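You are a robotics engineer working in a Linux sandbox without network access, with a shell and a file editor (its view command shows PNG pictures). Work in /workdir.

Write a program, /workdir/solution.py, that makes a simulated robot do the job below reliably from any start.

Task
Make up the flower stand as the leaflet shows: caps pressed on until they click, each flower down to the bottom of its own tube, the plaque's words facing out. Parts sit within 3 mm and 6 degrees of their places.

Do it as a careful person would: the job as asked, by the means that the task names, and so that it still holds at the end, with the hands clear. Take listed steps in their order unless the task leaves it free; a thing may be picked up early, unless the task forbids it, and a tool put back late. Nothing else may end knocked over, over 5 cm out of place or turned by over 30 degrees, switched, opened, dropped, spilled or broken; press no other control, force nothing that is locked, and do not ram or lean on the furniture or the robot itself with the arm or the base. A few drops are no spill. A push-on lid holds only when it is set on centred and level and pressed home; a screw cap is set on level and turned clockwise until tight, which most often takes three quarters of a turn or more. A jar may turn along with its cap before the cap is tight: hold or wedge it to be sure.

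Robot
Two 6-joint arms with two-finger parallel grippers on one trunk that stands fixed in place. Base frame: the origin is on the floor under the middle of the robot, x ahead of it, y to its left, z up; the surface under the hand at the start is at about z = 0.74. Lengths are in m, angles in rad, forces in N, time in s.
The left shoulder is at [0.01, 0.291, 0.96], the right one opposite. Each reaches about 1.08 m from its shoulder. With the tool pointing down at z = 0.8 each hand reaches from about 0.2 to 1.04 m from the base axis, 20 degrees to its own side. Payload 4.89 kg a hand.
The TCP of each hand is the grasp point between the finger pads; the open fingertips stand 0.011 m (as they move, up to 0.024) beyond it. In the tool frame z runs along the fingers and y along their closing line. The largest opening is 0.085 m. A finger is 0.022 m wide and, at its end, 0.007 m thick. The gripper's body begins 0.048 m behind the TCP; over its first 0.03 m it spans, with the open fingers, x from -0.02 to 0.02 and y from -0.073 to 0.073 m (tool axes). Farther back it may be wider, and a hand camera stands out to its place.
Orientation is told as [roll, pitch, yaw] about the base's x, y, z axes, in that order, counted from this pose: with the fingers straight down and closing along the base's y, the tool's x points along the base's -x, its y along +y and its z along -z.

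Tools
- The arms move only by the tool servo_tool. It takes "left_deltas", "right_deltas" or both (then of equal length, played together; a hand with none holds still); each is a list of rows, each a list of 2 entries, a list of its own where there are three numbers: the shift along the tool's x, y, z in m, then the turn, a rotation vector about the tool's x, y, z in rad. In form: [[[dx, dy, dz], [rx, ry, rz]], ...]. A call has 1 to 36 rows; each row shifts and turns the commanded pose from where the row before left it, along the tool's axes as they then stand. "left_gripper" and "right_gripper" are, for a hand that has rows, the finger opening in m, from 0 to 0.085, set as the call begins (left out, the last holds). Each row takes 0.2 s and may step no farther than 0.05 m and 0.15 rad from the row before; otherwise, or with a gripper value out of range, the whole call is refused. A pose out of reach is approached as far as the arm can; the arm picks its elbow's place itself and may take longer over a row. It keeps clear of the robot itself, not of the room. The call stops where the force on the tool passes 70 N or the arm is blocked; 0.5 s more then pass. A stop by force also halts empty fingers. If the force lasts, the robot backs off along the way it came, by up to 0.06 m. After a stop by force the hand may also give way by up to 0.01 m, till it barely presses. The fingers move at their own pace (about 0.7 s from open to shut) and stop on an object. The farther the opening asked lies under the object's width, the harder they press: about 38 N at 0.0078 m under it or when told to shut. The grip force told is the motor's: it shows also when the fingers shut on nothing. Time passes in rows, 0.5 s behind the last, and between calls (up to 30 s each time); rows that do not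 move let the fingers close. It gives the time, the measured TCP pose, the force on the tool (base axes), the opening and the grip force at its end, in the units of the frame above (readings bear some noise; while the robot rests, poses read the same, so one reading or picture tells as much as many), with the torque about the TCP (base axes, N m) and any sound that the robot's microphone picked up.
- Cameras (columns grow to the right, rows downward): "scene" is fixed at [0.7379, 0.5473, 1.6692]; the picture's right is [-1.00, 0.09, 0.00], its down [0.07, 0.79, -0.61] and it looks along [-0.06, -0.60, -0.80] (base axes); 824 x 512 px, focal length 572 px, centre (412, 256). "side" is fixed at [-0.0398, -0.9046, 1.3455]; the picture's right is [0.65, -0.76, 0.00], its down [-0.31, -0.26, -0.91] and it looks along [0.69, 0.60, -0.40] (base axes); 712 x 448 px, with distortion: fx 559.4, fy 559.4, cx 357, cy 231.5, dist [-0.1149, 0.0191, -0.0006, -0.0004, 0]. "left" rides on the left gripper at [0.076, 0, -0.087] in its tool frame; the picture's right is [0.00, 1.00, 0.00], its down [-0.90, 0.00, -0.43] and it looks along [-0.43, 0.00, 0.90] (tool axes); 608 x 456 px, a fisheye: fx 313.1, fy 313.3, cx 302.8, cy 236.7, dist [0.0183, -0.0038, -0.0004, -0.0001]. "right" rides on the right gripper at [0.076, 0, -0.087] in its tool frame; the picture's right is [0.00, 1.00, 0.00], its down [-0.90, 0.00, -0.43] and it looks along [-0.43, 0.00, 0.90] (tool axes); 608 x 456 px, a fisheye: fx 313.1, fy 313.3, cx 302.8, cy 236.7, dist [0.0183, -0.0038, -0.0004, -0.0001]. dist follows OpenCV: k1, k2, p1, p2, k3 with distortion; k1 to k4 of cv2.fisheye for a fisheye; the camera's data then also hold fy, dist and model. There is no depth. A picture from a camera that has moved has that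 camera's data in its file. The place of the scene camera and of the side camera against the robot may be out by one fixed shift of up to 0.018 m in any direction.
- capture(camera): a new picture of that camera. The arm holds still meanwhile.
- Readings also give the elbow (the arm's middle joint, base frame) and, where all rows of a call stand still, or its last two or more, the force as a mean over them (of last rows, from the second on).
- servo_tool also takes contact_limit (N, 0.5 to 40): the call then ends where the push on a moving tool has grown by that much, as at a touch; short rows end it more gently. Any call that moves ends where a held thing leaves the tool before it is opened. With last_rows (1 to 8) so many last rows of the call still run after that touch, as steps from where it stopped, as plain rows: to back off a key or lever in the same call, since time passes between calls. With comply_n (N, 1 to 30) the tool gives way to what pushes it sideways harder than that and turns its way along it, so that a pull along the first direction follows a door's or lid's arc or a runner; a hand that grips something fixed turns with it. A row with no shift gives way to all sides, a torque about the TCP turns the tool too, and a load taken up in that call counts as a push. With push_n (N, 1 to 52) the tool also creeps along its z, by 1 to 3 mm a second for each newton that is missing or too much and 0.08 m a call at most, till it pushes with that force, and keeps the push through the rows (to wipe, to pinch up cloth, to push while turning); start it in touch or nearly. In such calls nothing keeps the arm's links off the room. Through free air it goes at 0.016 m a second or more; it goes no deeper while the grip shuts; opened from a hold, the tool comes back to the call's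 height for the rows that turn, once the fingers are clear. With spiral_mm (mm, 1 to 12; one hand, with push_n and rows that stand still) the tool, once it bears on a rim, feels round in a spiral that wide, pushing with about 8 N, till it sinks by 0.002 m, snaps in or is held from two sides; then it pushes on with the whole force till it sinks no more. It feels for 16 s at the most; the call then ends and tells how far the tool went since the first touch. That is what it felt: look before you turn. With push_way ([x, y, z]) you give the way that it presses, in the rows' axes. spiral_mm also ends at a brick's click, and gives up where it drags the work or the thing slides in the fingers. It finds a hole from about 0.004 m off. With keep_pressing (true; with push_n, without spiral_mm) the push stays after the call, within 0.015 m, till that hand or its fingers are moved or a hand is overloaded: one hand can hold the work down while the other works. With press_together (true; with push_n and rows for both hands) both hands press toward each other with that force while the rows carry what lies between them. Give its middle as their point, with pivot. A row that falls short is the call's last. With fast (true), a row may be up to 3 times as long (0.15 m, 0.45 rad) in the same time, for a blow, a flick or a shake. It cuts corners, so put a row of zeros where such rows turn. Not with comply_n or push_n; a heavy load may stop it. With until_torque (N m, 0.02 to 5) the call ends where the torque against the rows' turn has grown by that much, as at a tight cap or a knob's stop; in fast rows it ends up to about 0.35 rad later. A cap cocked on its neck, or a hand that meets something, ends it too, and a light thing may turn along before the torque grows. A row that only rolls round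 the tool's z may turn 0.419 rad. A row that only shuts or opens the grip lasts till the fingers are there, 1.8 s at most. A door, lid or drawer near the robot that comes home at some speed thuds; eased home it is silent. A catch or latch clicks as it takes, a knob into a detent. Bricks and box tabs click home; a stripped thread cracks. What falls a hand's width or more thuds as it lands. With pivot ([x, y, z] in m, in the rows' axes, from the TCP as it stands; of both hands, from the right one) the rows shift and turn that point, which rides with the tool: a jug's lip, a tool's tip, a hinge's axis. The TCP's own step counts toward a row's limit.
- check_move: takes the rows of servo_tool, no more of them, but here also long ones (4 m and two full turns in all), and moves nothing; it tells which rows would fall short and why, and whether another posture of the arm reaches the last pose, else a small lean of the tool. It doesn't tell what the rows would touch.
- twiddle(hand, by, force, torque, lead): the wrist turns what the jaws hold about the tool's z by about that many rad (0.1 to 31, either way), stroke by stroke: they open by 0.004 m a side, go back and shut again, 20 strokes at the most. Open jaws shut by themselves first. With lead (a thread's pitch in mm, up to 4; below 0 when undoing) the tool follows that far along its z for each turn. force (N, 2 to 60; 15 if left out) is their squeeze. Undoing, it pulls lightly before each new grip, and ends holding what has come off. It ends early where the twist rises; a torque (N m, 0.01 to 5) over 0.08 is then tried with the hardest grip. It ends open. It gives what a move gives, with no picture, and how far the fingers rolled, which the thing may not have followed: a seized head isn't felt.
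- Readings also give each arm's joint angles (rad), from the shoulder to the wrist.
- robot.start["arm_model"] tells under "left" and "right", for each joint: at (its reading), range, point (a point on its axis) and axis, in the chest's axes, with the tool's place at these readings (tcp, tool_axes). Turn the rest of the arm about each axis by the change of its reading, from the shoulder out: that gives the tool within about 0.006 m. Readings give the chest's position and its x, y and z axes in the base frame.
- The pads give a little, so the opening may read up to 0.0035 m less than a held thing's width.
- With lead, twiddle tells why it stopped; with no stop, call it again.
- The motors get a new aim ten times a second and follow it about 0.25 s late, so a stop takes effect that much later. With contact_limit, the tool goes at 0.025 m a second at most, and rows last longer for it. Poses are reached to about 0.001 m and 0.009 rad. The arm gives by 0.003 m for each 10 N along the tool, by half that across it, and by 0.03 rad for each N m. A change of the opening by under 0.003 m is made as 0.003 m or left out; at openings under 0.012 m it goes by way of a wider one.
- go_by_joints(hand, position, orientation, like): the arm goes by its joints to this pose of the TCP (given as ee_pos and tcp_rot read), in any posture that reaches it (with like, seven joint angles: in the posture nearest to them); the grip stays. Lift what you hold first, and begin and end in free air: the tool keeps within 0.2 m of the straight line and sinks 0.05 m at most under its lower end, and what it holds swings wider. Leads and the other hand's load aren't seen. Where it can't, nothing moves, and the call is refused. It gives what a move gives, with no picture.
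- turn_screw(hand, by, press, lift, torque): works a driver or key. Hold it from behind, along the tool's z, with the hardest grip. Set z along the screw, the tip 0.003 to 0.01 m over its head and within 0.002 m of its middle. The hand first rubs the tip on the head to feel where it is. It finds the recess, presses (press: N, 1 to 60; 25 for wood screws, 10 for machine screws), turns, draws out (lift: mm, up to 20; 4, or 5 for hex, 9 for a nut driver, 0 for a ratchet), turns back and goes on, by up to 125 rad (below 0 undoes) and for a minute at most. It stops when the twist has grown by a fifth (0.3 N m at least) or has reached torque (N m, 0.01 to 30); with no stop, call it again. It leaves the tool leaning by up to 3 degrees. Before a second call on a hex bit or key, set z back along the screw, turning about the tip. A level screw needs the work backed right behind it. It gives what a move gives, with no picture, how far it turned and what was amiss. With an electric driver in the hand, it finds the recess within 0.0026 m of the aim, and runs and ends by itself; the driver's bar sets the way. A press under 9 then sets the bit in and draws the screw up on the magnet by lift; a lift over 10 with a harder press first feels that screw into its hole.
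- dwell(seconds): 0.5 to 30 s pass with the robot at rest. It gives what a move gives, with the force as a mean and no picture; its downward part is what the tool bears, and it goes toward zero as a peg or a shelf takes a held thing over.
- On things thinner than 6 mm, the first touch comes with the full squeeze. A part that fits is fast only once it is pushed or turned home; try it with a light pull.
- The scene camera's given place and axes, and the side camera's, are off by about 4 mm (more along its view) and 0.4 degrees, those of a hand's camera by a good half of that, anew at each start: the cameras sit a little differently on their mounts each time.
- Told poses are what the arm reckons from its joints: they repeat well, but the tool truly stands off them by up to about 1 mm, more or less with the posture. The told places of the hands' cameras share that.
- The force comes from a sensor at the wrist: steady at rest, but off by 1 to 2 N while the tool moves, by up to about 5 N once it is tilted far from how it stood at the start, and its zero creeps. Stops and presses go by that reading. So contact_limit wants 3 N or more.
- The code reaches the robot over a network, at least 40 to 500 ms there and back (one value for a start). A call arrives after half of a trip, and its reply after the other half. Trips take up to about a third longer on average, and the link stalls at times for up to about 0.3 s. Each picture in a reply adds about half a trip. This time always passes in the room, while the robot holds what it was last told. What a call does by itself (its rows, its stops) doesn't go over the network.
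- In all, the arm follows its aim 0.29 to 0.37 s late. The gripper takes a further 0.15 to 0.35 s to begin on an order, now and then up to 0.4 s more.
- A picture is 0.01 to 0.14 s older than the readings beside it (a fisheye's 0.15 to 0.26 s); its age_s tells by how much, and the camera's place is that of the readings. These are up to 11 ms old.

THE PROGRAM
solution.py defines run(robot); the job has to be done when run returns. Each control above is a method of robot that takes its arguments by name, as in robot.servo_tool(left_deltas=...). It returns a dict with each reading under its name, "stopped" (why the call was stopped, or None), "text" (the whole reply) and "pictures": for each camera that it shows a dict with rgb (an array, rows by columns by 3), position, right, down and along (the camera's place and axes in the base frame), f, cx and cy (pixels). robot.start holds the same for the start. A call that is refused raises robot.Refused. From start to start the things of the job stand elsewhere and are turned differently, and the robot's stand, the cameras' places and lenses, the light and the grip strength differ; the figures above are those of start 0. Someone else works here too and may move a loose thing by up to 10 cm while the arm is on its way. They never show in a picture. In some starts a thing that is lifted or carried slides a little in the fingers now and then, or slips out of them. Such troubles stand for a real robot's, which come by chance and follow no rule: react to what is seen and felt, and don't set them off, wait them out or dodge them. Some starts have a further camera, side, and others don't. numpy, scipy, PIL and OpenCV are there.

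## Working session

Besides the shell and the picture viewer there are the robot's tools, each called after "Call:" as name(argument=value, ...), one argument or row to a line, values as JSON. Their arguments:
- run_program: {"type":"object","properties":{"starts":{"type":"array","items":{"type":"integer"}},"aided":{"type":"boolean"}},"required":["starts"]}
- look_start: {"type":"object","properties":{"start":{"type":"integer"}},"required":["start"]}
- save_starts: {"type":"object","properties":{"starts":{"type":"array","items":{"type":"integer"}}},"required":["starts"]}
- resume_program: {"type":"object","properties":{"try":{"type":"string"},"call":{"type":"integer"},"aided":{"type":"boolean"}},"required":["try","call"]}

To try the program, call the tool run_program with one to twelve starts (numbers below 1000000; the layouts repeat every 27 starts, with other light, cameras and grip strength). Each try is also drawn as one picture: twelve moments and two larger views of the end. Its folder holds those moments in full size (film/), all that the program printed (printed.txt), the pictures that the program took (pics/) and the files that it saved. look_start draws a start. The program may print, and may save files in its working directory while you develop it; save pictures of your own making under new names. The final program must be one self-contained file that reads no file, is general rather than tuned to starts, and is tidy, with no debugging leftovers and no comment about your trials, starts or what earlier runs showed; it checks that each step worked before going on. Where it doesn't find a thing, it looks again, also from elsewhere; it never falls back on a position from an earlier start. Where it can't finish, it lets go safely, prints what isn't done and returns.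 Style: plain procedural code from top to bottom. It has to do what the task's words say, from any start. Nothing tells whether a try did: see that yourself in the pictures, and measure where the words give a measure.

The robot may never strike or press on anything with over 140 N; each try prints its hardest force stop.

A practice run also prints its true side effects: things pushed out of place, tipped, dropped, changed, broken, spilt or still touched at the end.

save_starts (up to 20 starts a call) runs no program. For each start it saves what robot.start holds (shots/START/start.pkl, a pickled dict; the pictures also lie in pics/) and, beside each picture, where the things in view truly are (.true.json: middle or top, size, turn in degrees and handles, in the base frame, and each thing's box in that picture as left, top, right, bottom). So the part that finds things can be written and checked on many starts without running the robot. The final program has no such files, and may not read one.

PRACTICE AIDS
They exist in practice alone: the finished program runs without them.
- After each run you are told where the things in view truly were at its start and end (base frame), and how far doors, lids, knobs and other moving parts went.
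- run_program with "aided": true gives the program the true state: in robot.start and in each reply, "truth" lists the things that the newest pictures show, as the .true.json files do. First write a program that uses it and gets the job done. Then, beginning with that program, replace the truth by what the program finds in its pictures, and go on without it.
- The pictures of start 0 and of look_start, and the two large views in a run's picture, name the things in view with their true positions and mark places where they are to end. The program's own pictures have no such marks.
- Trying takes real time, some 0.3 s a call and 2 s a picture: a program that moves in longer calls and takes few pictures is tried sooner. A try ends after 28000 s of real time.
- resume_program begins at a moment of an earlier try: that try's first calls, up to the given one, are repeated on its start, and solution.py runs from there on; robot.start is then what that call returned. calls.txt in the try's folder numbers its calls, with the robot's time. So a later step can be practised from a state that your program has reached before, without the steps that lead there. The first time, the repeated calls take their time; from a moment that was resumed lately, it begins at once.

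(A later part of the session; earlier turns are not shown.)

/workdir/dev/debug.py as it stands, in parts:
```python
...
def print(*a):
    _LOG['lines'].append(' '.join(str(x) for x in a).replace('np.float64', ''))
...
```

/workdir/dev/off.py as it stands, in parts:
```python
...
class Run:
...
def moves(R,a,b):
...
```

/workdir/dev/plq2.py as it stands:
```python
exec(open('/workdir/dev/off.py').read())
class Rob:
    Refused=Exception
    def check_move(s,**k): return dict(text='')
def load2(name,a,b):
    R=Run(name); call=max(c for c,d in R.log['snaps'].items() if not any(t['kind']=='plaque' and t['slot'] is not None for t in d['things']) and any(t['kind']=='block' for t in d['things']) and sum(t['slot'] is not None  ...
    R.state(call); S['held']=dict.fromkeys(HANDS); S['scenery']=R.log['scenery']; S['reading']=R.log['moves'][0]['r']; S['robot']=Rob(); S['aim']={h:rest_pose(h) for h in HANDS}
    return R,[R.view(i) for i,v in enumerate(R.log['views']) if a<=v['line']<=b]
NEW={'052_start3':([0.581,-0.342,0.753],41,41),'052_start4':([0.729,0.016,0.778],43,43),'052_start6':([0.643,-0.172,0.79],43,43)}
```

Call:
run_program(
  starts=[284,311,281,289,291,293,277,271,273,275,279,286],
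)

```text
start 284: the program ran to its end; ended at 1627 s after 970 calls; force stops 0; side effects: none; picture: runs/055_start284/film.png
truly, at the start (base frame, m): slate stand base middle [0.7, -0.098, 0.752], turned -93.0 degrees; stand post middle [0.857, 0.392, 0.78], turned -86.0 degrees; stand post middle [0.829, -0.067, 0.78], turned -151.0 degrees; top rail middle [0.576, -0.012, 0.746], turned -92.0 degrees; water tube middle [0.827, 0.324, 0.805], turned -84.0 degrees; short rose middle [0.72, -0.453, 0.752], turned 36.0 degrees; water tube middle [0.832, 0.264, 0.805], turned -84.0 degrees; short daisy middle [0.688, -0.631, 0.754], turned 61.0 degrees; water tube middle [0.838, 0.204, 0.805], turned -84.0 degrees; short gerbera middle [0.574, -0.432, 0.755], turned -62.0 degrees; water tube middle [0.844, 0.145, 0.805], turned -84.0 degrees; short carnation middle [1.08, -0.227, 0.834], turned -53.0 degrees; gift plaque middle [0.564, -0.248, 0.772], turned -95.0 degrees; tube cap middle [0.916, 0.244, 0.747], turned -16.0 degrees; tube cap middle [0.62, 0.233, 0.747], turned 36.0 degrees; tube cap middle [0.466, 0.166, 0.747], turned -71.0 degrees
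truly, at the end (base frame, m): slate stand base middle [0.7, -0.098, 0.752], turned -93.0 degrees; stand post middle [0.701, -0.235, 0.79], turned -93.0 degrees; stand post middle [0.715, 0.039, 0.79], turned -93.0 degrees; top rail middle [0.709, -0.099, 0.822], turned -93.0 degrees; water tube middle [0.707, -0.13, 0.805], turned -87.0 degrees; short rose middle [0.715, -0.006, 0.845], turned 106.0 degrees; water tube middle [0.704, -0.191, 0.805], turned -132.0 degrees; short daisy middle [0.708, -0.068, 0.851], turned 97.0 degrees; water tube middle [0.71, -0.067, 0.805], turned -88.0 degrees; short gerbera middle [0.707, -0.131, 0.832], turned 12.0 degrees; water tube middle [0.714, -0.006, 0.805], turned -72.0 degrees; short carnation middle [0.702, -0.191, 0.862], turned 11.0 degrees; gift plaque middle [0.67, -0.097, 0.774], turned -93.0 degrees; tube cap middle [0.704, -0.191, 0.861], turned -63.0 degrees; tube cap middle [0.71, -0.067, 0.861], turned 3.0 degrees; tube cap middle [0.714, -0.006, 0.861], turned -59.0 degrees
placed 16 cpu 254 MB 431 | Setback with the carnation: the carnation is not where it was seen

start 311: the program ran to its end; ended at 1527 s after 895 calls; force stops 0; side effects: none; picture: runs/055_start311/film.png
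truly, at the start (base frame, m): slate stand base middle [0.7, -0.098, 0.752], turned -93.0 degrees; stand post middle [0.857, 0.392, 0.78], turned -86.0 degrees; stand post middle [0.829, -0.067, 0.78], turned -151.0 degrees; top rail middle [0.576, -0.012, 0.746], turned -92.0 degrees; water tube middle [0.827, 0.324, 0.805], turned -84.0 degrees; short rose middle [0.72, -0.453, 0.752], turned 36.0 degrees; water tube middle [0.832, 0.264, 0.805], turned -84.0 degrees; short daisy middle [0.688, -0.631, 0.754], turned 61.0 degrees; water tube middle [0.838, 0.204, 0.805], turned -84.0 degrees; short gerbera middle [0.574, -0.432, 0.755], turned -62.0 degrees; water tube middle [0.844, 0.145, 0.805], turned -84.0 degrees; short carnation middle [1.08, -0.227, 0.834], turned -53.0 degrees; gift plaque middle [0.564, -0.248, 0.772], turned -95.0 degrees; tube cap middle [0.916, 0.244, 0.747], turned -16.0 degrees; tube cap middle [0.62, 0.233, 0.747], turned 36.0 degrees; tube cap middle [0.466, 0.166, 0.747], turned -71.0 degrees
truly, at the end (base frame, m): slate stand base middle [0.7, -0.098, 0.752], turned -93.0 degrees; stand post middle [0.701, -0.235, 0.79], turned -93.0 degrees; stand post middle [0.716, 0.039, 0.79], turned -93.0 degrees; top rail middle [0.708, -0.099, 0.822], turned -93.0 degrees; water tube middle [0.706, -0.13, 0.805], turned -116.0 degrees; short rose middle [0.713, -0.006, 0.845], turned 91.0 degrees; water tube middle [0.709, -0.068, 0.805], turned -88.0 degrees; short daisy middle [0.708, -0.068, 0.851], turned 96.0 degrees; water tube middle [0.703, -0.191, 0.805], turned -132.0 degrees; short gerbera middle [0.706, -0.131, 0.832], turned 28.0 degrees; water tube middle [0.713, -0.006, 0.805], turned -73.0 degrees; short carnation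 middle [0.703, -0.192, 0.862], turned 109.0 degrees; gift plaque middle [0.67, -0.096, 0.774], turned -93.0 degrees; tube cap middle [0.703, -0.191, 0.861], turned -64.0 degrees; tube cap middle [0.709, -0.068, 0.861], turned 3.0 degrees; tube cap middle [0.713, -0.006, 0.861], turned -59.0 degrees
placed 16 cpu 239 MB 435 |

start 281: the program ran to its end; ended at 2843 s after 1430 calls; force stops 0; side effects: ts carnation on the floor; picture: runs/055_start281/film.png
truly, at the start (base frame, m): slate stand base middle [0.743, 0.016, 0.752], turned -91.0 degrees; stand post middle [0.472, 0.104, 0.78], turned -51.0 degrees; stand post middle [0.869, 0.001, 0.78], turned 17.0 degrees; top rail middle [0.628, 0.017, 0.746], turned -90.0 degrees; water tube middle [0.909, 0.414, 0.805], turned -90.0 degrees; short rose middle [1.025, -0.363, 0.752], turned -146.0 degrees; water tube middle [0.909, 0.354, 0.805], turned -90.0 degrees; short daisy middle [0.946, -0.317, 0.836], turned -69.0 degrees; water tube middle [0.908, 0.294, 0.805], turned -90.0 degrees; short gerbera middle [0.73, -0.4, 0.755], turned -70.0 degrees; water tube middle [0.908, 0.234, 0.805], turned -90.0 degrees; short carnation middle [1.106, -0.082, 0.755], turned 139.0 degrees; gift plaque middle [0.764, -0.216, 0.772], turned -94.0 degrees; tube cap middle [0.69, 0.41, 0.747], turned -23.0 degrees; tube cap middle [0.733, 0.465, 0.747], turned 88.0 degrees; tube cap middle [0.746, 0.545, 0.747], turned -35.0 degrees
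truly, at the end (base frame, m): slate stand base middle [0.743, 0.016, 0.752], turned -91.0 degrees; stand post middle [0.755, 0.152, 0.79], turned -91.0 degrees; stand post middle [0.748, -0.122, 0.79], turned 89.0 degrees; top rail middle [0.752, 0.015, 0.822], turned -91.0 degrees; water tube middle [0.752, 0.046, 0.805], turned -122.0 degrees; short rose middle [0.755, 0.109, 0.845], turned 92.0 degrees; water tube middle [0.754, 0.108, 0.806], turned -152.0 degrees; short daisy middle [0.751, 0.045, 0.851], turned 80.0 degrees; water tube middle [0.751, -0.016, 0.805], turned -59.0 degrees; short gerbera middle [0.751, -0.017, 0.832], turned 29.0 degrees; water tube middle [0.749, -0.077, 0.805], turned -121.0 degrees; short carnation middle [0.091, -0.262, 0.014], turned -61.0 degrees; gift plaque middle [0.713, 0.016, 0.774], turned -91.0 degrees; tube cap middle [0.752, 0.046, 0.861], turned -67.0 degrees; tube cap middle [0.754, 0.108, 0.861], turned 71.0 degrees; tube cap middle [0.751, -0.016, 0.861], turned -78.0 degrees
placed 15 cpu 382 MB 443 | Setback with the carnation: stopped in row 1 (right hand): the held thing left the tool | Setback with the carnation: no loose carnation was found | Setback with the carnation: no loose carnation was found | Setback with the carnation: no loose carnation was found | Setback with the carnation: no loose carnation was found | Setback with the carnation: no loose carnation was found | Setback with the carnation: no loose carnation was found | Setback with the carnation: no loose carnation was found | Setback with the carnation: no loose carnation was found | Not done: carnation

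start 289: the program ran to its end; ended at 1359 s after 742 calls; force stops 0; side effects: none; picture: runs/055_start289/film.png
truly, at the start (base frame, m): slate stand base middle [0.66, -0.071, 0.752], turned -90.0 degrees; stand post middle [0.919, 0.184, 0.78], turned -53.0 degrees; stand post middle [0.692, 0.405, 0.78], turned -28.0 degrees; top rail middle [0.452, -0.108, 0.746], turned 110.0 degrees; water tube middle [0.799, 0.332, 0.805], turned -98.0 degrees; short rose middle [0.745, -0.044, 0.753], turned -30.0 degrees; water tube middle [0.791, 0.272, 0.805], turned -98.0 degrees; short daisy middle [0.872, -0.537, 0.754], turned -175.0 degrees; water tube middle [0.782, 0.213, 0.805], turned -98.0 degrees; short gerbera middle [0.707, -0.457, 0.755], turned 70.0 degrees; water tube middle [0.774, 0.153, 0.805], turned -98.0 degrees; short carnation middle [0.547, -0.36, 0.754], turned -29.0 degrees; gift plaque middle [0.633, -0.36, 0.772], turned -90.0 degrees; tube cap middle [0.62, 0.208, 0.747], turned -35.0 degrees; tube cap middle [0.815, -0.049, 0.747], turned -41.0 degrees; tube cap middle [0.574, 0.31, 0.747], turned -19.0 degrees
truly, at the end (base frame, m): slate stand base middle [0.66, -0.071, 0.752], turned -90.0 degrees; stand post middle [0.668, -0.208, 0.79], turned -90.0 degrees; stand post middle [0.669, 0.066, 0.79], turned -90.0 degrees; top rail middle [0.669, -0.071, 0.822], turned 90.0 degrees; water tube middle [0.669, 0.023, 0.806], turned -145.0 degrees; short rose middle [0.668, 0.023, 0.845], turned -163.0 degrees; water tube middle [0.669, -0.04, 0.805], turned -158.0 degrees; short daisy middle [0.667, -0.041, 0.851], turned 84.0 degrees; water tube middle [0.668, -0.163, 0.805], turned -135.0 degrees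; short gerbera middle [0.667, -0.101, 0.832], turned 16.0 degrees; water tube middle [0.668, -0.102, 0.805], turned -83.0 degrees; short carnation middle [0.67, -0.163, 0.862], turned -88.0 degrees; gift plaque middle [0.63, -0.07, 0.774], turned -91.0 degrees; tube cap middle [0.668, -0.163, 0.861], turned -52.0 degrees; tube cap middle [0.669, 0.023, 0.861], turned 24.0 degrees; tube cap middle [0.669, -0.04, 0.861], turned -20.0 degrees
placed 16 cpu 183 MB 329 |

start 291: the program ran to its end; ended at 1534 s after 803 calls; force stops 0; side effects: none; picture: runs/055_start291/film.png
truly, at the start (base frame, m): slate stand base middle [0.655, -0.087, 0.752], turned -91.0 degrees; stand post middle [0.893, 0.335, 0.78], turned 64.0 degrees; stand post middle [0.498, 0.31, 0.78], turned 101.0 degrees; top rail middle [0.468, -0.174, 0.746], turned -116.0 degrees; water tube middle [0.782, 0.321, 0.805], turned -89.0 degrees; short rose middle [0.902, -0.399, 0.752], turned 8.0 degrees; water tube middle [0.783, 0.261, 0.805], turned -89.0 degrees; short daisy middle [0.871, -0.572, 0.754], turned -74.0 degrees; water tube middle [0.783, 0.201, 0.805], turned -89.0 degrees; short gerbera middle [0.596, -0.556, 0.755], turned 56.0 degrees; water tube middle [0.784, 0.141, 0.805], turned -89.0 degrees; short carnation middle [0.526, -0.349, 0.754], turned 177.0 degrees; gift plaque middle [0.68, -0.343, 0.772], turned -63.0 degrees; tube cap middle [0.76, -0.02, 0.747], turned 160.0 degrees; tube cap middle [0.654, 0.347, 0.747], turned 87.0 degrees; tube cap middle [0.388, 0.035, 0.747], turned 12.0 degrees
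truly, at the end (base frame, m): slate stand base middle [0.655, -0.087, 0.752], turned -91.0 degrees; stand post middle [0.662, -0.224, 0.79], turned -91.0 degrees; stand post middle [0.665, 0.049, 0.79], turned 90.0 degrees; top rail middle [0.663, -0.087, 0.822], turned -91.0 degrees; water tube middle [0.663, -0.118, 0.805], turned -163.0 degrees; short rose middle [0.664, 0.006, 0.845], turned 165.0 degrees; water tube middle [0.662, -0.18, 0.805], turned -120.0 degrees; short daisy middle [0.663, -0.059, 0.851], turned 101.0 degrees; water tube middle [0.664, -0.057, 0.805], turned -76.0 degrees; short gerbera middle [0.664, -0.118, 0.832], turned 106.0 degrees; water tube middle [0.665, 0.005, 0.805], turned -70.0 degrees; short carnation middle [0.662, -0.181, 0.862], turned 166.0 degrees; gift plaque middle [0.625, -0.087, 0.774], turned -91.0 degrees; tube cap middle [0.662, -0.18, 0.861], turned 1.0 degrees; tube cap middle [0.664, -0.057, 0.861], turned 54.0 degrees; tube cap middle [0.665, 0.005, 0.861], turned -21.0 degrees
placed 16 cpu 226 MB 376 | Setback with the plaque: stopped in row 9 (right hand): the held thing left the tool | Setback with the rose: the rose is not where it was seen

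start 293: the program ran to its end; ended at 1249 s after 758 calls; force stops 0; side effects: none; picture: runs/055_start293/film.png
truly, at the start (base frame, m): slate stand base middle [0.75, 0.089, 0.752], turned -104.0 degrees; stand post middle [0.879, 0.202, 0.78], turned -84.0 degrees; stand post middle [0.666, 0.583, 0.78], turned -165.0 degrees; top rail middle [0.569, -0.1, 0.746], turned -79.0 degrees; water tube middle [0.896, 0.467, 0.805], turned -96.0 degrees; short rose middle [0.983, -0.282, 0.752], turned 148.0 degrees; water tube middle [0.889, 0.408, 0.805], turned -96.0 degrees; short daisy middle [0.853, -0.442, 0.754], turned 99.0 degrees; water tube middle [0.883, 0.348, 0.805], turned -96.0 degrees; short gerbera middle [0.909, 0.088, 0.755], turned -100.0 degrees; water tube middle [0.876, 0.288, 0.805], turned -96.0 degrees; short carnation middle [0.728, -0.368, 0.754], turned 45.0 degrees; gift plaque middle [0.744, -0.184, 0.772], turned -53.0 degrees; tube cap middle [0.579, 0.269, 0.747], turned 16.0 degrees; tube cap middle [0.787, 0.48, 0.747], turned -34.0 degrees; tube cap middle [0.516, 0.19, 0.747], turned -65.0 degrees
truly, at the end (base frame, m): slate stand base middle [0.75, 0.089, 0.752], turned -104.0 degrees; stand post middle [0.725, -0.046, 0.79], turned -104.0 degrees; stand post middle [0.79, 0.22, 0.79], turned 76.0 degrees; top rail middle [0.758, 0.087, 0.822], turned -104.0 degrees; water tube middle [0.779, 0.177, 0.805], turned -140.0 degrees; short rose middle [0.779, 0.178, 0.845], turned 124.0 degrees; water tube middle [0.765, 0.117, 0.805], turned -140.0 degrees; short daisy middle [0.763, 0.116, 0.851], turned 86.0 degrees; water tube middle [0.749, 0.057, 0.805], turned -139.0 degrees; short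 gerbera middle [0.75, 0.056, 0.832], turned 49.0 degrees; water tube middle [0.736, -0.003, 0.805], turned -126.0 degrees; short carnation middle [0.736, -0.006, 0.862], turned 151.0 degrees; gift plaque middle [0.721, 0.096, 0.774], turned -104.0 degrees; tube cap middle [0.765, 0.117, 0.861], turned 2.0 degrees; tube cap middle [0.779, 0.177, 0.861], turned -61.0 degrees; tube cap middle [0.749, 0.057, 0.861], turned -31.0 degrees
placed 16 cpu 167 MB 329 |

start 277: the program ran to its end; ended at 1641 s after 830 calls; force stops 0; side effects: none; picture: runs/055_start277/film.png
truly, at the start (base frame, m): slate stand base middle [0.61, 0.094, 0.752], turned -83.0 degrees; stand post middle [0.494, 0.479, 0.78], turned -100.0 degrees; stand post middle [0.557, 0.404, 0.78], turned -168.0 degrees; top rail middle [0.477, -0.022, 0.746], turned -84.0 degrees; water tube middle [0.752, 0.497, 0.805], turned -99.0 degrees; short rose middle [0.462, -0.219, 0.752], turned 43.0 degrees; water tube middle [0.742, 0.438, 0.805], turned -99.0 degrees; short daisy middle [0.748, -0.464, 0.754], turned -99.0 degrees; water tube middle [0.733, 0.379, 0.805], turned -99.0 degrees; short gerbera middle [0.867, -0.22, 0.755], turned -121.0 degrees; water tube middle [0.723, 0.32, 0.805], turned -99.0 degrees; short carnation middle [0.726, 0.06, 0.755], turned 0.0 degrees; gift plaque middle [0.598, -0.172, 0.772], turned -95.0 degrees; tube cap middle [0.479, 0.324, 0.747], turned 37.0 degrees; tube cap middle [0.478, 0.408, 0.747], turned -71.0 degrees; tube cap middle [0.852, 0.483, 0.747], turned -156.0 degrees
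truly, at the end (base frame, m): slate stand base middle [0.61, 0.094, 0.752], turned -83.0 degrees; stand post middle [0.601, 0.231, 0.79], turned -83.0 degrees; stand post middle [0.635, -0.041, 0.79], turned 97.0 degrees; top rail middle [0.618, 0.095, 0.822], turned -83.0 degrees; water tube middle [0.606, 0.188, 0.806], turned -136.0 degrees; short rose middle [0.607, 0.188, 0.845], turned 117.0 degrees; water tube middle [0.613, 0.126, 0.805], turned -153.0 degrees; short daisy middle [0.613, 0.126, 0.851], turned 108.0 degrees; water tube middle [0.621, 0.064, 0.805], turned -152.0 degrees; short gerbera middle [0.621, 0.063, 0.832], turned 8.0 degrees; water tube middle [0.63, 0.002, 0.805], turned -122.0 degrees; short carnation middle [0.63, 0.001, 0.862], turned 161.0 degrees; gift plaque middle [0.58, 0.09, 0.774], turned -83.0 degrees; tube cap middle [0.621, 0.064, 0.861], turned 14.0 degrees; tube cap middle [0.63, 0.002, 0.861], turned -108.0 degrees; tube cap middle [0.606, 0.188, 0.861], turned 130.0 degrees
placed 16 cpu 196 MB 380 | Setback with the cap: the cap is not where it was seen

start 271: the program ran to its end; ended at 1295 s after 748 calls; force stops 0; side effects: none; picture: runs/055_start271/film.png
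truly, at the start (base frame, m): slate stand base middle [0.62, -0.053, 0.752], turned -87.0 degrees; stand post middle [0.693, 0.451, 0.78], turned -114.0 degrees; stand post middle [0.351, 0.169, 0.78], turned 3.0 degrees; top rail middle [0.509, 0.01, 0.746], turned -96.0 degrees; water tube middle [0.744, 0.383, 0.805], turned -87.0 degrees; short rose middle [0.469, -0.274, 0.752], turned 167.0 degrees; water tube middle [0.747, 0.323, 0.805], turned -87.0 degrees; short daisy middle [0.849, -0.434, 0.754], turned 180.0 degrees; water tube middle [0.751, 0.263, 0.805], turned -87.0 degrees; short gerbera middle [0.682, -0.548, 0.755], turned -24.0 degrees; water tube middle [0.754, 0.204, 0.805], turned -87.0 degrees; short carnation middle [0.617, -0.471, 0.754], turned 177.0 degrees; gift plaque middle [0.595, -0.29, 0.772], turned -83.0 degrees; tube cap middle [0.664, 0.36, 0.747], turned 157.0 degrees; tube cap middle [0.526, 0.214, 0.747], turned -156.0 degrees; tube cap middle [0.429, 0.064, 0.747], turned 3.0 degrees
truly, at the end (base frame, m): slate stand base middle [0.62, -0.053, 0.752], turned -87.0 degrees; stand post middle [0.621, 0.084, 0.79], turned -87.0 degrees; stand post middle [0.635, -0.19, 0.79], turned -87.0 degrees; top rail middle [0.628, -0.053, 0.822], turned -87.0 degrees; water tube middle [0.625, -0.022, 0.805], turned -160.0 degrees; short rose middle [0.623, 0.039, 0.845], turned 80.0 degrees; water tube middle [0.633, -0.146, 0.805], turned -112.0 degrees; short daisy middle [0.624, -0.023, 0.851], turned 103.0 degrees; water tube middle [0.63, -0.083, 0.806], turned -91.0 degrees; short gerbera middle [0.631, -0.084, 0.833], turned -9.0 degrees; water tube middle [0.622, 0.04, 0.805], turned -87.0 degrees; short carnation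 middle [0.635, -0.147, 0.862], turned 171.0 degrees; gift plaque middle [0.59, -0.055, 0.774], turned -87.0 degrees; tube cap middle [0.633, -0.146, 0.861], turned 67.0 degrees; tube cap middle [0.625, -0.022, 0.861], turned -141.0 degrees; tube cap middle [0.622, 0.04, 0.861], turned 9.0 degrees
placed 16 cpu 189 MB 330 |

start 273: the program ran to its end; ended at 1477 s after 800 calls; force stops 0; side effects: none; picture: runs/055_start273/film.png
truly, at the start (base frame, m): slate stand base middle [0.61, -0.057, 0.752], turned -91.0 degrees; stand post middle [0.9, 0.21, 0.78], turned 128.0 degrees; stand post middle [0.461, 0.308, 0.78], turned -32.0 degrees; top rail middle [0.428, -0.222, 0.746], turned 72.0 degrees; water tube middle [0.746, 0.319, 0.805], turned -96.0 degrees; short rose middle [0.578, -0.464, 0.752], turned -100.0 degrees; water tube middle [0.74, 0.259, 0.805], turned -96.0 degrees; short daisy middle [0.858, -0.438, 0.754], turned 2.0 degrees; water tube middle [0.734, 0.199, 0.805], turned -96.0 degrees; short gerbera middle [0.806, -0.381, 0.755], turned 77.0 degrees; water tube middle [0.728, 0.14, 0.805], turned -96.0 degrees; short carnation middle [0.757, -0.163, 0.755], turned 143.0 degrees; gift plaque middle [0.549, -0.336, 0.772], turned -100.0 degrees; tube cap middle [0.773, -0.048, 0.747], turned 85.0 degrees; tube cap middle [0.695, -0.083, 0.747], turned 59.0 degrees; tube cap middle [0.489, -0.011, 0.747], turned -1.0 degrees
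truly, at the end (base frame, m): slate stand base middle [0.61, -0.057, 0.752], turned -91.0 degrees; stand post middle [0.616, -0.194, 0.79], turned 89.0 degrees; stand post middle [0.62, 0.08, 0.79], turned -91.0 degrees; top rail middle [0.618, -0.057, 0.822], turned 89.0 degrees; water tube middle [0.62, 0.036, 0.805], turned -140.0 degrees; short rose middle [0.62, 0.036, 0.845], turned -133.0 degrees; water tube middle [0.619, -0.026, 0.805], turned -157.0 degrees; short daisy middle [0.618, -0.027, 0.851], turned 100.0 degrees; water tube middle [0.616, -0.15, 0.806], turned -111.0 degrees; short gerbera middle [0.617, -0.088, 0.832], turned -25.0 degrees; water tube middle [0.618, -0.088, 0.805], turned -79.0 degrees; short carnation middle [0.616, -0.151, 0.862], turned 123.0 degrees; gift plaque middle [0.58, -0.056, 0.774], turned -91.0 degrees; tube cap middle [0.618, -0.088, 0.861], turned 78.0 degrees; tube cap middle [0.617, -0.15, 0.861], turned -109.0 degrees; tube cap middle [0.619, -0.026, 0.861], turned -25.0 degrees
placed 16 cpu 215 MB 390 | Setback with the cap: the cap is not where it was seen

start 275: the program ran to its end; ended at 1602 s after 954 calls; force stops 0; side effects: none; picture: runs/055_start275/film.png
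truly, at the start (base frame, m): slate stand base middle [0.774, -0.077, 0.752], turned -92.0 degrees; stand post middle [0.863, -0.002, 0.78], turned -143.0 degrees; stand post middle [0.717, 0.309, 0.78], turned 74.0 degrees; top rail middle [0.652, -0.007, 0.746], turned 89.0 degrees; water tube middle [0.882, 0.282, 0.805], turned -86.0 degrees; short rose middle [0.595, -0.237, 0.752], turned 102.0 degrees; water tube middle [0.886, 0.223, 0.805], turned -86.0 degrees; short daisy middle [0.935, -0.498, 0.754], turned 6.0 degrees; water tube middle [0.89, 0.163, 0.805], turned -86.0 degrees; short gerbera middle [0.848, -0.078, 0.754], turned 7.0 degrees; water tube middle [0.894, 0.103, 0.805], turned -86.0 degrees; short carnation middle [0.988, -0.108, 0.799], turned 173.0 degrees; gift plaque middle [0.727, -0.376, 0.772], turned -81.0 degrees; tube cap middle [0.72, 0.124, 0.747], turned -137.0 degrees; tube cap middle [0.573, 0.143, 0.747], turned 174.0 degrees; tube cap middle [0.793, 0.308, 0.747], turned 138.0 degrees
truly, at the end (base frame, m): slate stand base middle [0.774, -0.077, 0.752], turned -92.0 degrees; stand post middle [0.778, -0.214, 0.79], turned -92.0 degrees; stand post middle [0.787, 0.06, 0.79], turned 88.0 degrees; top rail middle [0.783, -0.077, 0.822], turned 88.0 degrees; water tube middle [0.785, 0.016, 0.805], turned -72.0 degrees; short rose middle [0.786, 0.016, 0.845], turned 76.0 degrees; water tube middle [0.783, -0.046, 0.805], turned -73.0 degrees; short daisy middle [0.781, -0.047, 0.851], turned 77.0 degrees; water tube middle [0.779, -0.17, 0.805], turned -85.0 degrees; short gerbera middle [0.78, -0.108, 0.832], turned 53.0 degrees; water tube middle [0.781, -0.108, 0.805], turned -43.0 degrees; short carnation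 middle [0.781, -0.17, 0.862], turned -101.0 degrees; gift plaque middle [0.744, -0.076, 0.774], turned -92.0 degrees; tube cap middle [0.783, -0.046, 0.861], turned -123.0 degrees; tube cap middle [0.785, 0.016, 0.861], turned 90.0 degrees; tube cap middle [0.779, -0.17, 0.861], turned 166.0 degrees
placed 16 cpu 264 MB 431 | Setback with the tube: stopped in row 11 (left hand): the held thing left the tool

start 279: the program ran to its end; ended at 1195 s after 748 calls; force stops 0; side effects: none; picture: runs/055_start279/film.png
truly, at the start (base frame, m): slate stand base middle [0.654, -0.065, 0.752], turned -93.0 degrees; stand post middle [0.488, 0.208, 0.78], turned -39.0 degrees; stand post middle [0.474, 0.13, 0.78], turned 87.0 degrees; top rail middle [0.771, -0.058, 0.746], turned -87.0 degrees; water tube middle [0.794, 0.374, 0.805], turned -95.0 degrees; short rose middle [0.665, -0.463, 0.752], turned 166.0 degrees; water tube middle [0.789, 0.314, 0.805], turned -95.0 degrees; short daisy middle [0.507, -0.271, 0.754], turned -167.0 degrees; water tube middle [0.783, 0.255, 0.805], turned -95.0 degrees; short gerbera middle [0.7, -0.605, 0.755], turned -32.0 degrees; water tube middle [0.778, 0.195, 0.805], turned -95.0 degrees; short carnation middle [0.716, -0.347, 0.755], turned -5.0 degrees; gift plaque middle [0.633, -0.36, 0.772], turned -90.0 degrees; tube cap middle [0.546, -0.02, 0.747], turned -148.0 degrees; tube cap middle [0.38, -0.065, 0.747], turned -22.0 degrees; tube cap middle [0.908, 0.133, 0.747], turned 99.0 degrees
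truly, at the end (base frame, m): slate stand base middle [0.654, -0.065, 0.752], turned -93.0 degrees; stand post middle [0.654, -0.203, 0.79], turned 87.0 degrees; stand post middle [0.67, 0.071, 0.79], turned 87.0 degrees; top rail middle [0.663, -0.066, 0.822], turned -93.0 degrees; water tube middle [0.668, 0.027, 0.805], turned -143.0 degrees; short rose middle [0.669, 0.027, 0.845], turned 75.0 degrees; water tube middle [0.664, -0.035, 0.805], turned -155.0 degrees; short daisy middle [0.663, -0.036, 0.851], turned 101.0 degrees; water tube middle [0.661, -0.096, 0.805], turned -160.0 degrees; short gerbera middle [0.66, -0.097, 0.832], turned -16.0 degrees; water tube middle [0.656, -0.159, 0.805], turned -129.0 degrees; short carnation middle [0.656, -0.16, 0.862], turned 121.0 degrees; gift plaque middle [0.624, -0.064, 0.774], turned -94.0 degrees; tube cap middle [0.668, 0.027, 0.861], turned -127.0 degrees; tube cap middle [0.664, -0.035, 0.861], turned -5.0 degrees; tube cap middle [0.661, -0.096, 0.861], turned 14.0 degrees
placed 16 cpu 209 MB 332 |

start 286: the program ran to its end; ended at 1429 s after 913 calls; force stops 0; side effects: none; picture: runs/055_start286/film.png
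truly, at the start (base frame, m): slate stand base middle [0.508, 0.092, 0.752], turned 178.0 degrees; stand post middle [0.617, 0.199, 0.78], turned 112.0 degrees; stand post middle [0.772, 0.471, 0.78], turned 149.0 degrees; top rail middle [0.452, -0.127, 0.746], turned -96.0 degrees; water tube middle [0.719, 0.393, 0.805], turned -85.0 degrees; short rose middle [0.825, -0.34, 0.752], turned 151.0 degrees; water tube middle [0.724, 0.333, 0.805], turned -85.0 degrees; short daisy middle [0.546, -0.408, 0.754], turned -74.0 degrees; water tube middle [0.729, 0.273, 0.805], turned -85.0 degrees; short gerbera middle [0.709, -0.118, 0.755], turned 161.0 degrees; water tube middle [0.735, 0.213, 0.805], turned -85.0 degrees; short carnation middle [0.724, 0.063, 0.754], turned -10.0 degrees; gift plaque middle [0.55, -0.148, 0.772], turned -105.0 degrees; tube cap middle [0.549, 0.242, 0.747], turned -160.0 degrees; tube cap middle [0.552, 0.329, 0.747], turned 5.0 degrees; tube cap middle [0.479, 0.187, 0.747], turned 1.0 degrees
truly, at the end (base frame, m): slate stand base middle [0.508, 0.092, 0.752], turned 178.0 degrees; stand post middle [0.37, 0.088, 0.79], turned 178.0 degrees; stand post middle [0.644, 0.079, 0.79], turned -2.0 degrees; top rail middle [0.508, 0.084, 0.822], turned 178.0 degrees; water tube middle [0.414, 0.088, 0.806], turned -132.0 degrees; short rose middle [0.6, 0.081, 0.845], turned 154.0 degrees; water tube middle [0.476, 0.085, 0.805], turned -89.0 degrees; short daisy middle [0.54, 0.083, 0.851], turned -162.0 degrees; water tube middle [0.538, 0.084, 0.805], turned -73.0 degrees; short gerbera middle [0.476, 0.086, 0.832], turned 138.0 degrees; water tube middle [0.6, 0.081, 0.805], turned -71.0 degrees; short carnation middle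 [0.415, 0.087, 0.862], turned -180.0 degrees; gift plaque middle [0.508, 0.122, 0.774], turned 178.0 degrees; tube cap middle [0.6, 0.081, 0.861], turned -160.0 degrees; tube cap middle [0.538, 0.084, 0.861], turned -2.0 degrees; tube cap middle [0.476, 0.085, 0.861], turned 33.0 degrees
placed 16 cpu 212 MB 386 | Setback with the tube: the tube does not go in | Setback with the daisy: stopped in row 16 (right hand): the held thing left the tool
```

```bash
cd /workdir; cp solution.py dev/solution_055.py; rm -rf dev/src_055; cp -r src dev/src_055; grep -v "  base \[" runs/055_start281/log.txt | sed 's/  */ /g' | cut -c1-150 | awk '/FILL 15/{f=1} f' | head -50; cat > /tmp/q5.py <<'E'
exec(open('/workdir/dev/plq2.py').read())
R=Run('055_start281'); L=next(i for i,l in enumerate(R.log['lines']) if l.startswith('Setback'))
moves(R,L-4,L+1)
E
python /tmp/q5.py | cut -c1-260 | head -40
```

```text
259 FILL 15 carnation call 768 t 1386
260 head 7.0 [ 60. 49. -184.] [8.8 3.6]
261 short 5.0 5 [1.4, -0.2, -0.6]
262 look carnation [(0.97)] [1.6 1.7]
263 head 7.8 [ 60. 49. -180.] [8.7 3.6]
264 plan right 0.0 [ 1.033 -0.14 0.772] 49 0.059 [-0.4 -0.7 0.7]
265 there 86 0.95
266 stage 48.0 48.5 0.3
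267 Setback with the carnation: stopped in row 1 (right hand): the held thing left the tool
268 base found 0.93
269 block 0.92
270 missing ['carnation']
271 short 4.0 6 [0.8, 0.6, -0.2]
272 base found 0.88
273 block 0.89
274 missing ['carnation']
275 FILL 15 carnation call 874 t 1612
276 Setback with the carnation: no loose carnation was found
277 base found 0.91
278 block 0.9
279 missing ['carnation']
280 base found 0.88
281 block 0.9
282 missing ['carnation']
283 FILL 15 carnation call 954 t 1805
284 Setback with the carnation: no loose carnation was found
285 base found 0.93
286 block 0.9
287 missing ['carnation']
288 short 3.5 5 [2.0, -0.5, -0.1]
289 short 4.9 10 [1.9, 0.5, -0.5]
290 base found 0.88
291 block 0.89
292 missing ['carnation']
293 FILL 15 carnation call 1034 t 1978
294 Setback with the carnation: no loose carnation was found
295 base found 0.92
296 block 0.91
297 missing ['carnation']
298 short 3.0 10 [2.4, 2.0, 0.4]
299 base found 0.89
300 block 0.89
301 missing ['carnation']
302 FILL 15 carnation call 1113 t 2150
303 Setback with the carnation: no loose carnation was found
304 base found 0.93
305 block 0.91
306 missing ['carnation']
307 short 3.1 6 [1.1, 0.1, -1.0]
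308 short 3.5 8 [1.4, -0.2, -1.7]
783 L265 r 1 [1007.7 -184.6  820. ] miss [0.1 0.1 0.6] [-1.  0. -1.] F [3.2, 1.6, 0.1] w0.0 {'right_gripper': 0.0} 
784 L265 r 1 [1007.7 -184.6  820. ] miss [0.1 0.1 0.6] [-1.  0. -1.] F [3.1, 1.7, 0.2] w59.1 {'right_gripper': 0.059} 
786 L265 r 3 [1018.7 -166.4  798.8] miss [0.3 0.1 0.5] [-2.  4. -1.] F [2.9, 0.8, -0.2] w59.1  
787 L265 r 2 [1018.7 -166.5  798.9] miss [0.3 0.  0.6] [-2.  4. -1.] F [2.9, 0.6, 0.1] w59.1  
788 L265 r 9 [1034.3 -139.8  772.6] miss [0.9 0.2 0.4] [-1.  4. -1.] F [2.0, 1.3, 0.0] w59.1 {'contact_limit': 5} 
790 L266 r 1 [1034.3 -139.8  772.6] miss [0.9 0.2 0.4] [-2.  4. -1.] F [2.0, 1.2, 0.0] w48.5 {'right_gripper': 0.047999999999999994} 
791 L267 r 1 [1034.  -139.2  772.3] miss [0.6 0.8 0.1] [-1.  4. -1.] F [2.6, 1.2, -0.4] w45.2 {'right_gripper': 0.04449999999999999} stopped in row 1 (right hand): the held thing left the tool; the commanded pose is now the measured one
792 L268 r 2 [1033.2 -141.4  774.5] miss [ 0.3 -0.2  0.3] [-0. -0. -0.] F [2.7, 1.6, -0.9] w45.5  
793 L268 r 8 [1018.2 -167.2  800. ] miss [ 0.4  0.5 -0.1] [-1. -0. -0.] F [2.0, 1.5, -0.1] w45.5 {'contact_limit': 10} 
795 L268 r 36 [ 528.7 -450.3 1052.3] miss [-0.5  0.2 -0.3] [-5. -1. -1.] F [0.5, 0.7, -0.6] w45.5  
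796 L268 r 13 [ 340.2 -559.  1099.3] miss [ 0.2  1.  -0.7] [-2. -2. -0.] F [-0.4, 0.6, -0.6] w45.5  
797 L268 r 1 [ 340.3 -559.  1099.3] miss [ 0.3  1.  -0.7] [-2. -2. -0.] F [-0.4, 0.6, -0.7] w85.0 {'right_gripper': 0.085} 
798 L268 l 7 [ 441.   470.4 1069.9] miss [ 1.   0.4 -0.1] [-5. -1. -5.] F [1.3, 0.1, -0.3] w85.0  
798 L268 r 7 [ 440.1 -469.1 1069.5] miss [ 0.1  0.9 -0.5] [ 2. -1. -5.] F [-1.0, 0.0, 0.1] w85.0  
801 L268 l 7 [ 650.7  491.3 1069.7] miss [ 0.7  1.3 -0.3] [-5.  2. -5.] F [1.3, -0.3, -0.3] w85.0  
801 L268 r 7 [ 650.5 -489.6 1069. ] miss [ 0.5  0.4 -1. ] [-4. -2.  2.] F [-0.8, 0.6, -0.2] w85.0  
804 L268 l 6 [ 840.4  481.9 1069.2] miss [ 0.4  1.9 -0.8] [0. 4. 0.] F [0.9, -0.6, -0.6] w85.0  
804 L268 r 6 [ 839.5 -479.6 1069.5] miss [-0.5  0.4 -0.5] [0. 4. 3.] F [0.4, 0.4, -0.6] w85.0  
807 L268 l 10 [ 811.2  172.4 1068.4] miss [ 1.2  2.4 -1.6] [-2.  3. -7.] F [1.2, 0.8, -0.5] w85.0  
807 L268 r 10 [ 810.5 -169.8 1069.6] miss [ 0.5  0.2 -0.4] [0. 4. 3.] F [-0.3, -0.4, 0.3] w85.0  
810 L268 l 6 [ 631.6  161.3 1068.1] miss [ 1.6  1.3 -1.9] [ 2. -0. -7.] F [1.0, -0.1, -0.4] w85.0  
810 L268 r 6 [ 630.4 -159.7 1069.4] miss [ 0.4  0.3 -0.6] [-2. -5.  3.] F [0.4, 1.4, -0.4] w85.0  
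813 L268 l 6 [ 441.5  161.1 1068.6] miss [ 1.5  1.1 -1.4] [ 2. -0. -7.] F [1.7, -0.1, -0.4] w85.0  
813 L268 r 6 [ 440.7 -159.9 1069.3] miss [ 0.7  0.1 -0.7] [-2. -2.  4.] F [0.4, 0.7, -0.7] w85.0  
```

View /workdir/runs/055_start281/film.png

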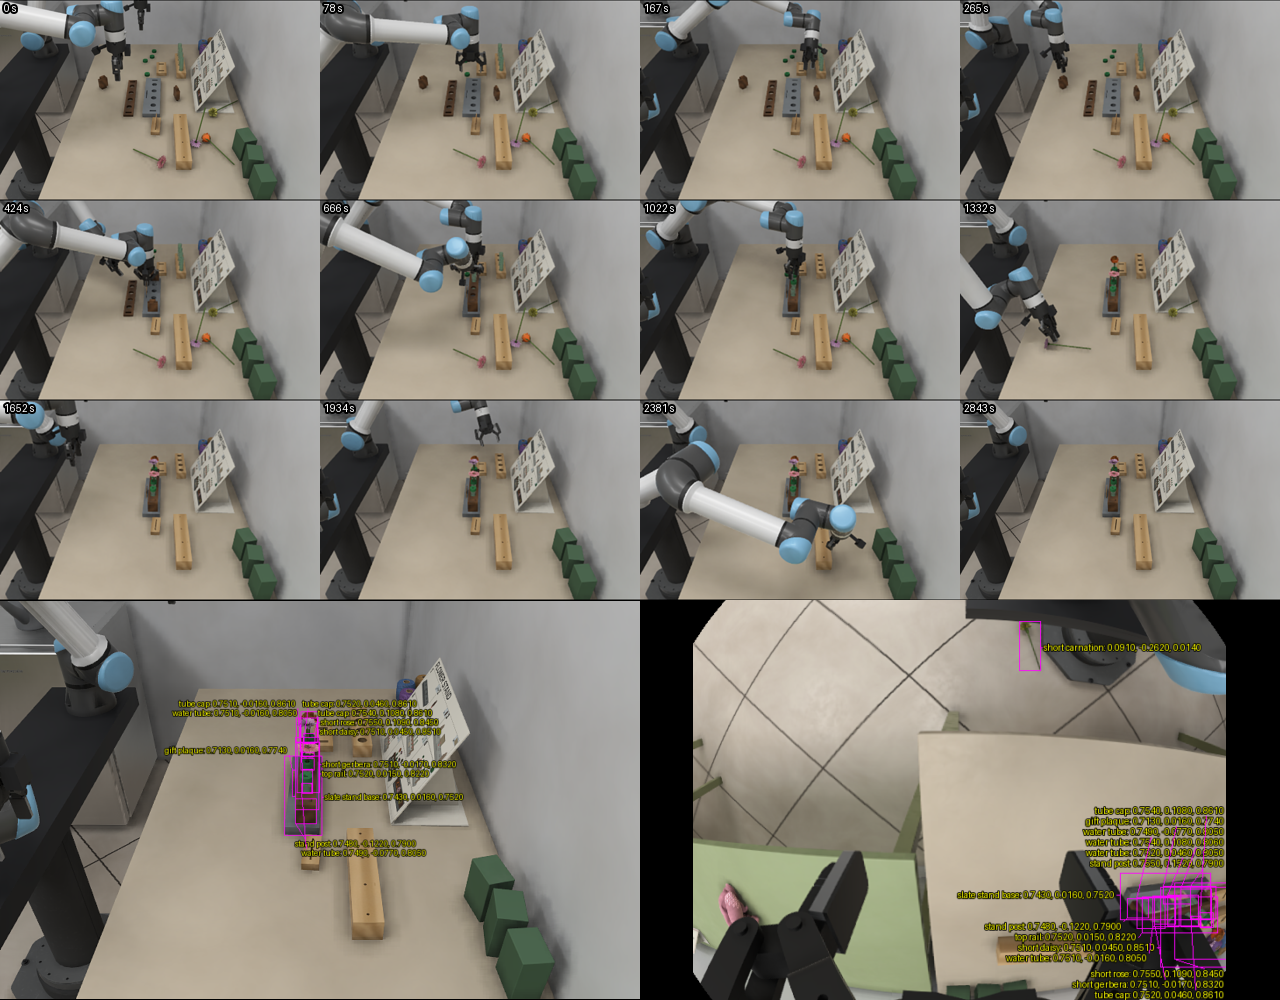

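```bash
cd /workdir; ls -l --time-style=full-iso runs/055_*/log.txt | awk '{print $7,$9}' | sort; cat > /tmp/q6.py <<'E'
exec(open('/workdir/dev/plq2.py').read())
R=Run('055_start281')
for m in R.log['moves']:
    if 788<=m['call']<=797: print(m['call'],m['r']['right_gripper_width'],m['r']['right_gripper_force'],m['r']['text'].partition('heard')[2][:60])
E
python /tmp/q6.py; grep -h "stage\|drawn\|  drag" runs/04[6-9]*/log.txt runs/05*/log.txt | head -60; grep -n "left the tool" src/*.py
```

```text
04:36:37.896432360 runs/055_start293/log.txt
04:39:36.228794541 runs/055_start279/log.txt
04:40:17.167473971 runs/055_start289/log.txt
04:41:24.517750017 runs/055_start271/log.txt
04:42:35.448031449 runs/055_start311/log.txt
04:42:46.598584104 runs/055_start291/log.txt
04:42:51.663302422 runs/055_start273/log.txt
04:43:02.799308568 runs/055_start277/log.txt
04:43:18.155846253 runs/055_start284/log.txt
04:44:04.988213239 runs/055_start286/log.txt
04:44:43.202368074 runs/055_start275/log.txt
04:57:47.556144963 runs/055_start281/log.txt
788 0.0591 0.0 
790 0.0485 0.3 
791 0.0452 1.1 
792 0.0455 0.8 
793 0.0455 1.1 
795 0.0455 0.9 
796 0.0455 1.3 
797 0.0851 0.1 : thud, thud
260   stage 48.0 48.8 1.2
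262   drawn [-0. -0.  0.] 0.0
273   stage 48.0 48.8 0.3
274   stage 44.5 44.8 2.2
276   drawn [-0.035 -0.095  0.009] 1.6
290   stage 48.0 48.3 0.2
291   stage 44.5 44.5 0.0
292   stage 41.0 41.0 11.6
294   drawn [-0.031 -0.096  0.01 ] 0.1
306   stage 48.0 47.9 0.2
307   stage 44.5 45.2 0.4
308   stage 41.0 41.0 0.1
309   stage 37.5 37.2 0.0
310   stage 34.0 34.6 0.3
311   stage 30.5 30.4 0.1
312   stage 27.0 27.4 0.0
313   stage 23.5 23.2 0.2
315   drawn [-0.008 -0.035  0.018] 0.2
271   stage 48.0 48.4 1.5
273   drawn [-0.034 -0.095  0.01 ] 0.6
290   stage 48.0 48.8 0.1
291   stage 44.5 45.2 1.4
292   stage 41.0 42.8 4.8
294   drawn [-0.079 -0.06   0.009] 1.8
247   stage 48.0 48.0 0.1
248   stage 44.5 45.1 0.4
249   stage 41.0 41.9 4.3
252   drawn [-0.001 -0.002  0.   ] 6.6
263   stage 48.0 48.0 0.1
264   stage 44.5 44.8 0.9
265   stage 41.0 41.3 0.1
266   stage 37.5 37.1 2.5
269   drawn [-0.007 -0.012  0.   ] 0.1
10   drawn [-0.03  -0.053  0.002] 24.3
10   drawn [-0.019 -0.056 -0.   ] 31.1
33   stage 48.0 48.4 0.5
34   stage 44.5 45.5 4.0
36   drawn [-0.026 -0.097  0.005] 1.3
288   stage 48.0 48.3 0.5
289   stage 44.5 45.3 3.6
292   drawn [-0.026 -0.097  0.005] 1.4
250   drawn [-0.031 -0.052  0.001] 28.9
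274   stage 48.0 48.2 0.0
275   stage 44.5 44.6 1.2
276   stage 41.0 42.1 4.1
279   drawn [-0.019 -0.034  0.002] 0.8
246   drawn [-0.016 -0.057  0.003] 25.7
283   stage 48.0 48.8 0.9
284   stage 44.5 45.6 2.5
286   drawn [-0.03  -0.095  0.004] 1.4
397   drawn [-0.031 -0.051 -0.003] 22.4
266   stage 48.0 48.5 0.3
254   drawn [-0.018 -0.058  0.002] 25.0
243   drawn [-0.031 -0.052  0.   ] 33.4
src/e_motion.py:78:        if 'spiral_mm' in options and 'left the tool' not in stopped:
```

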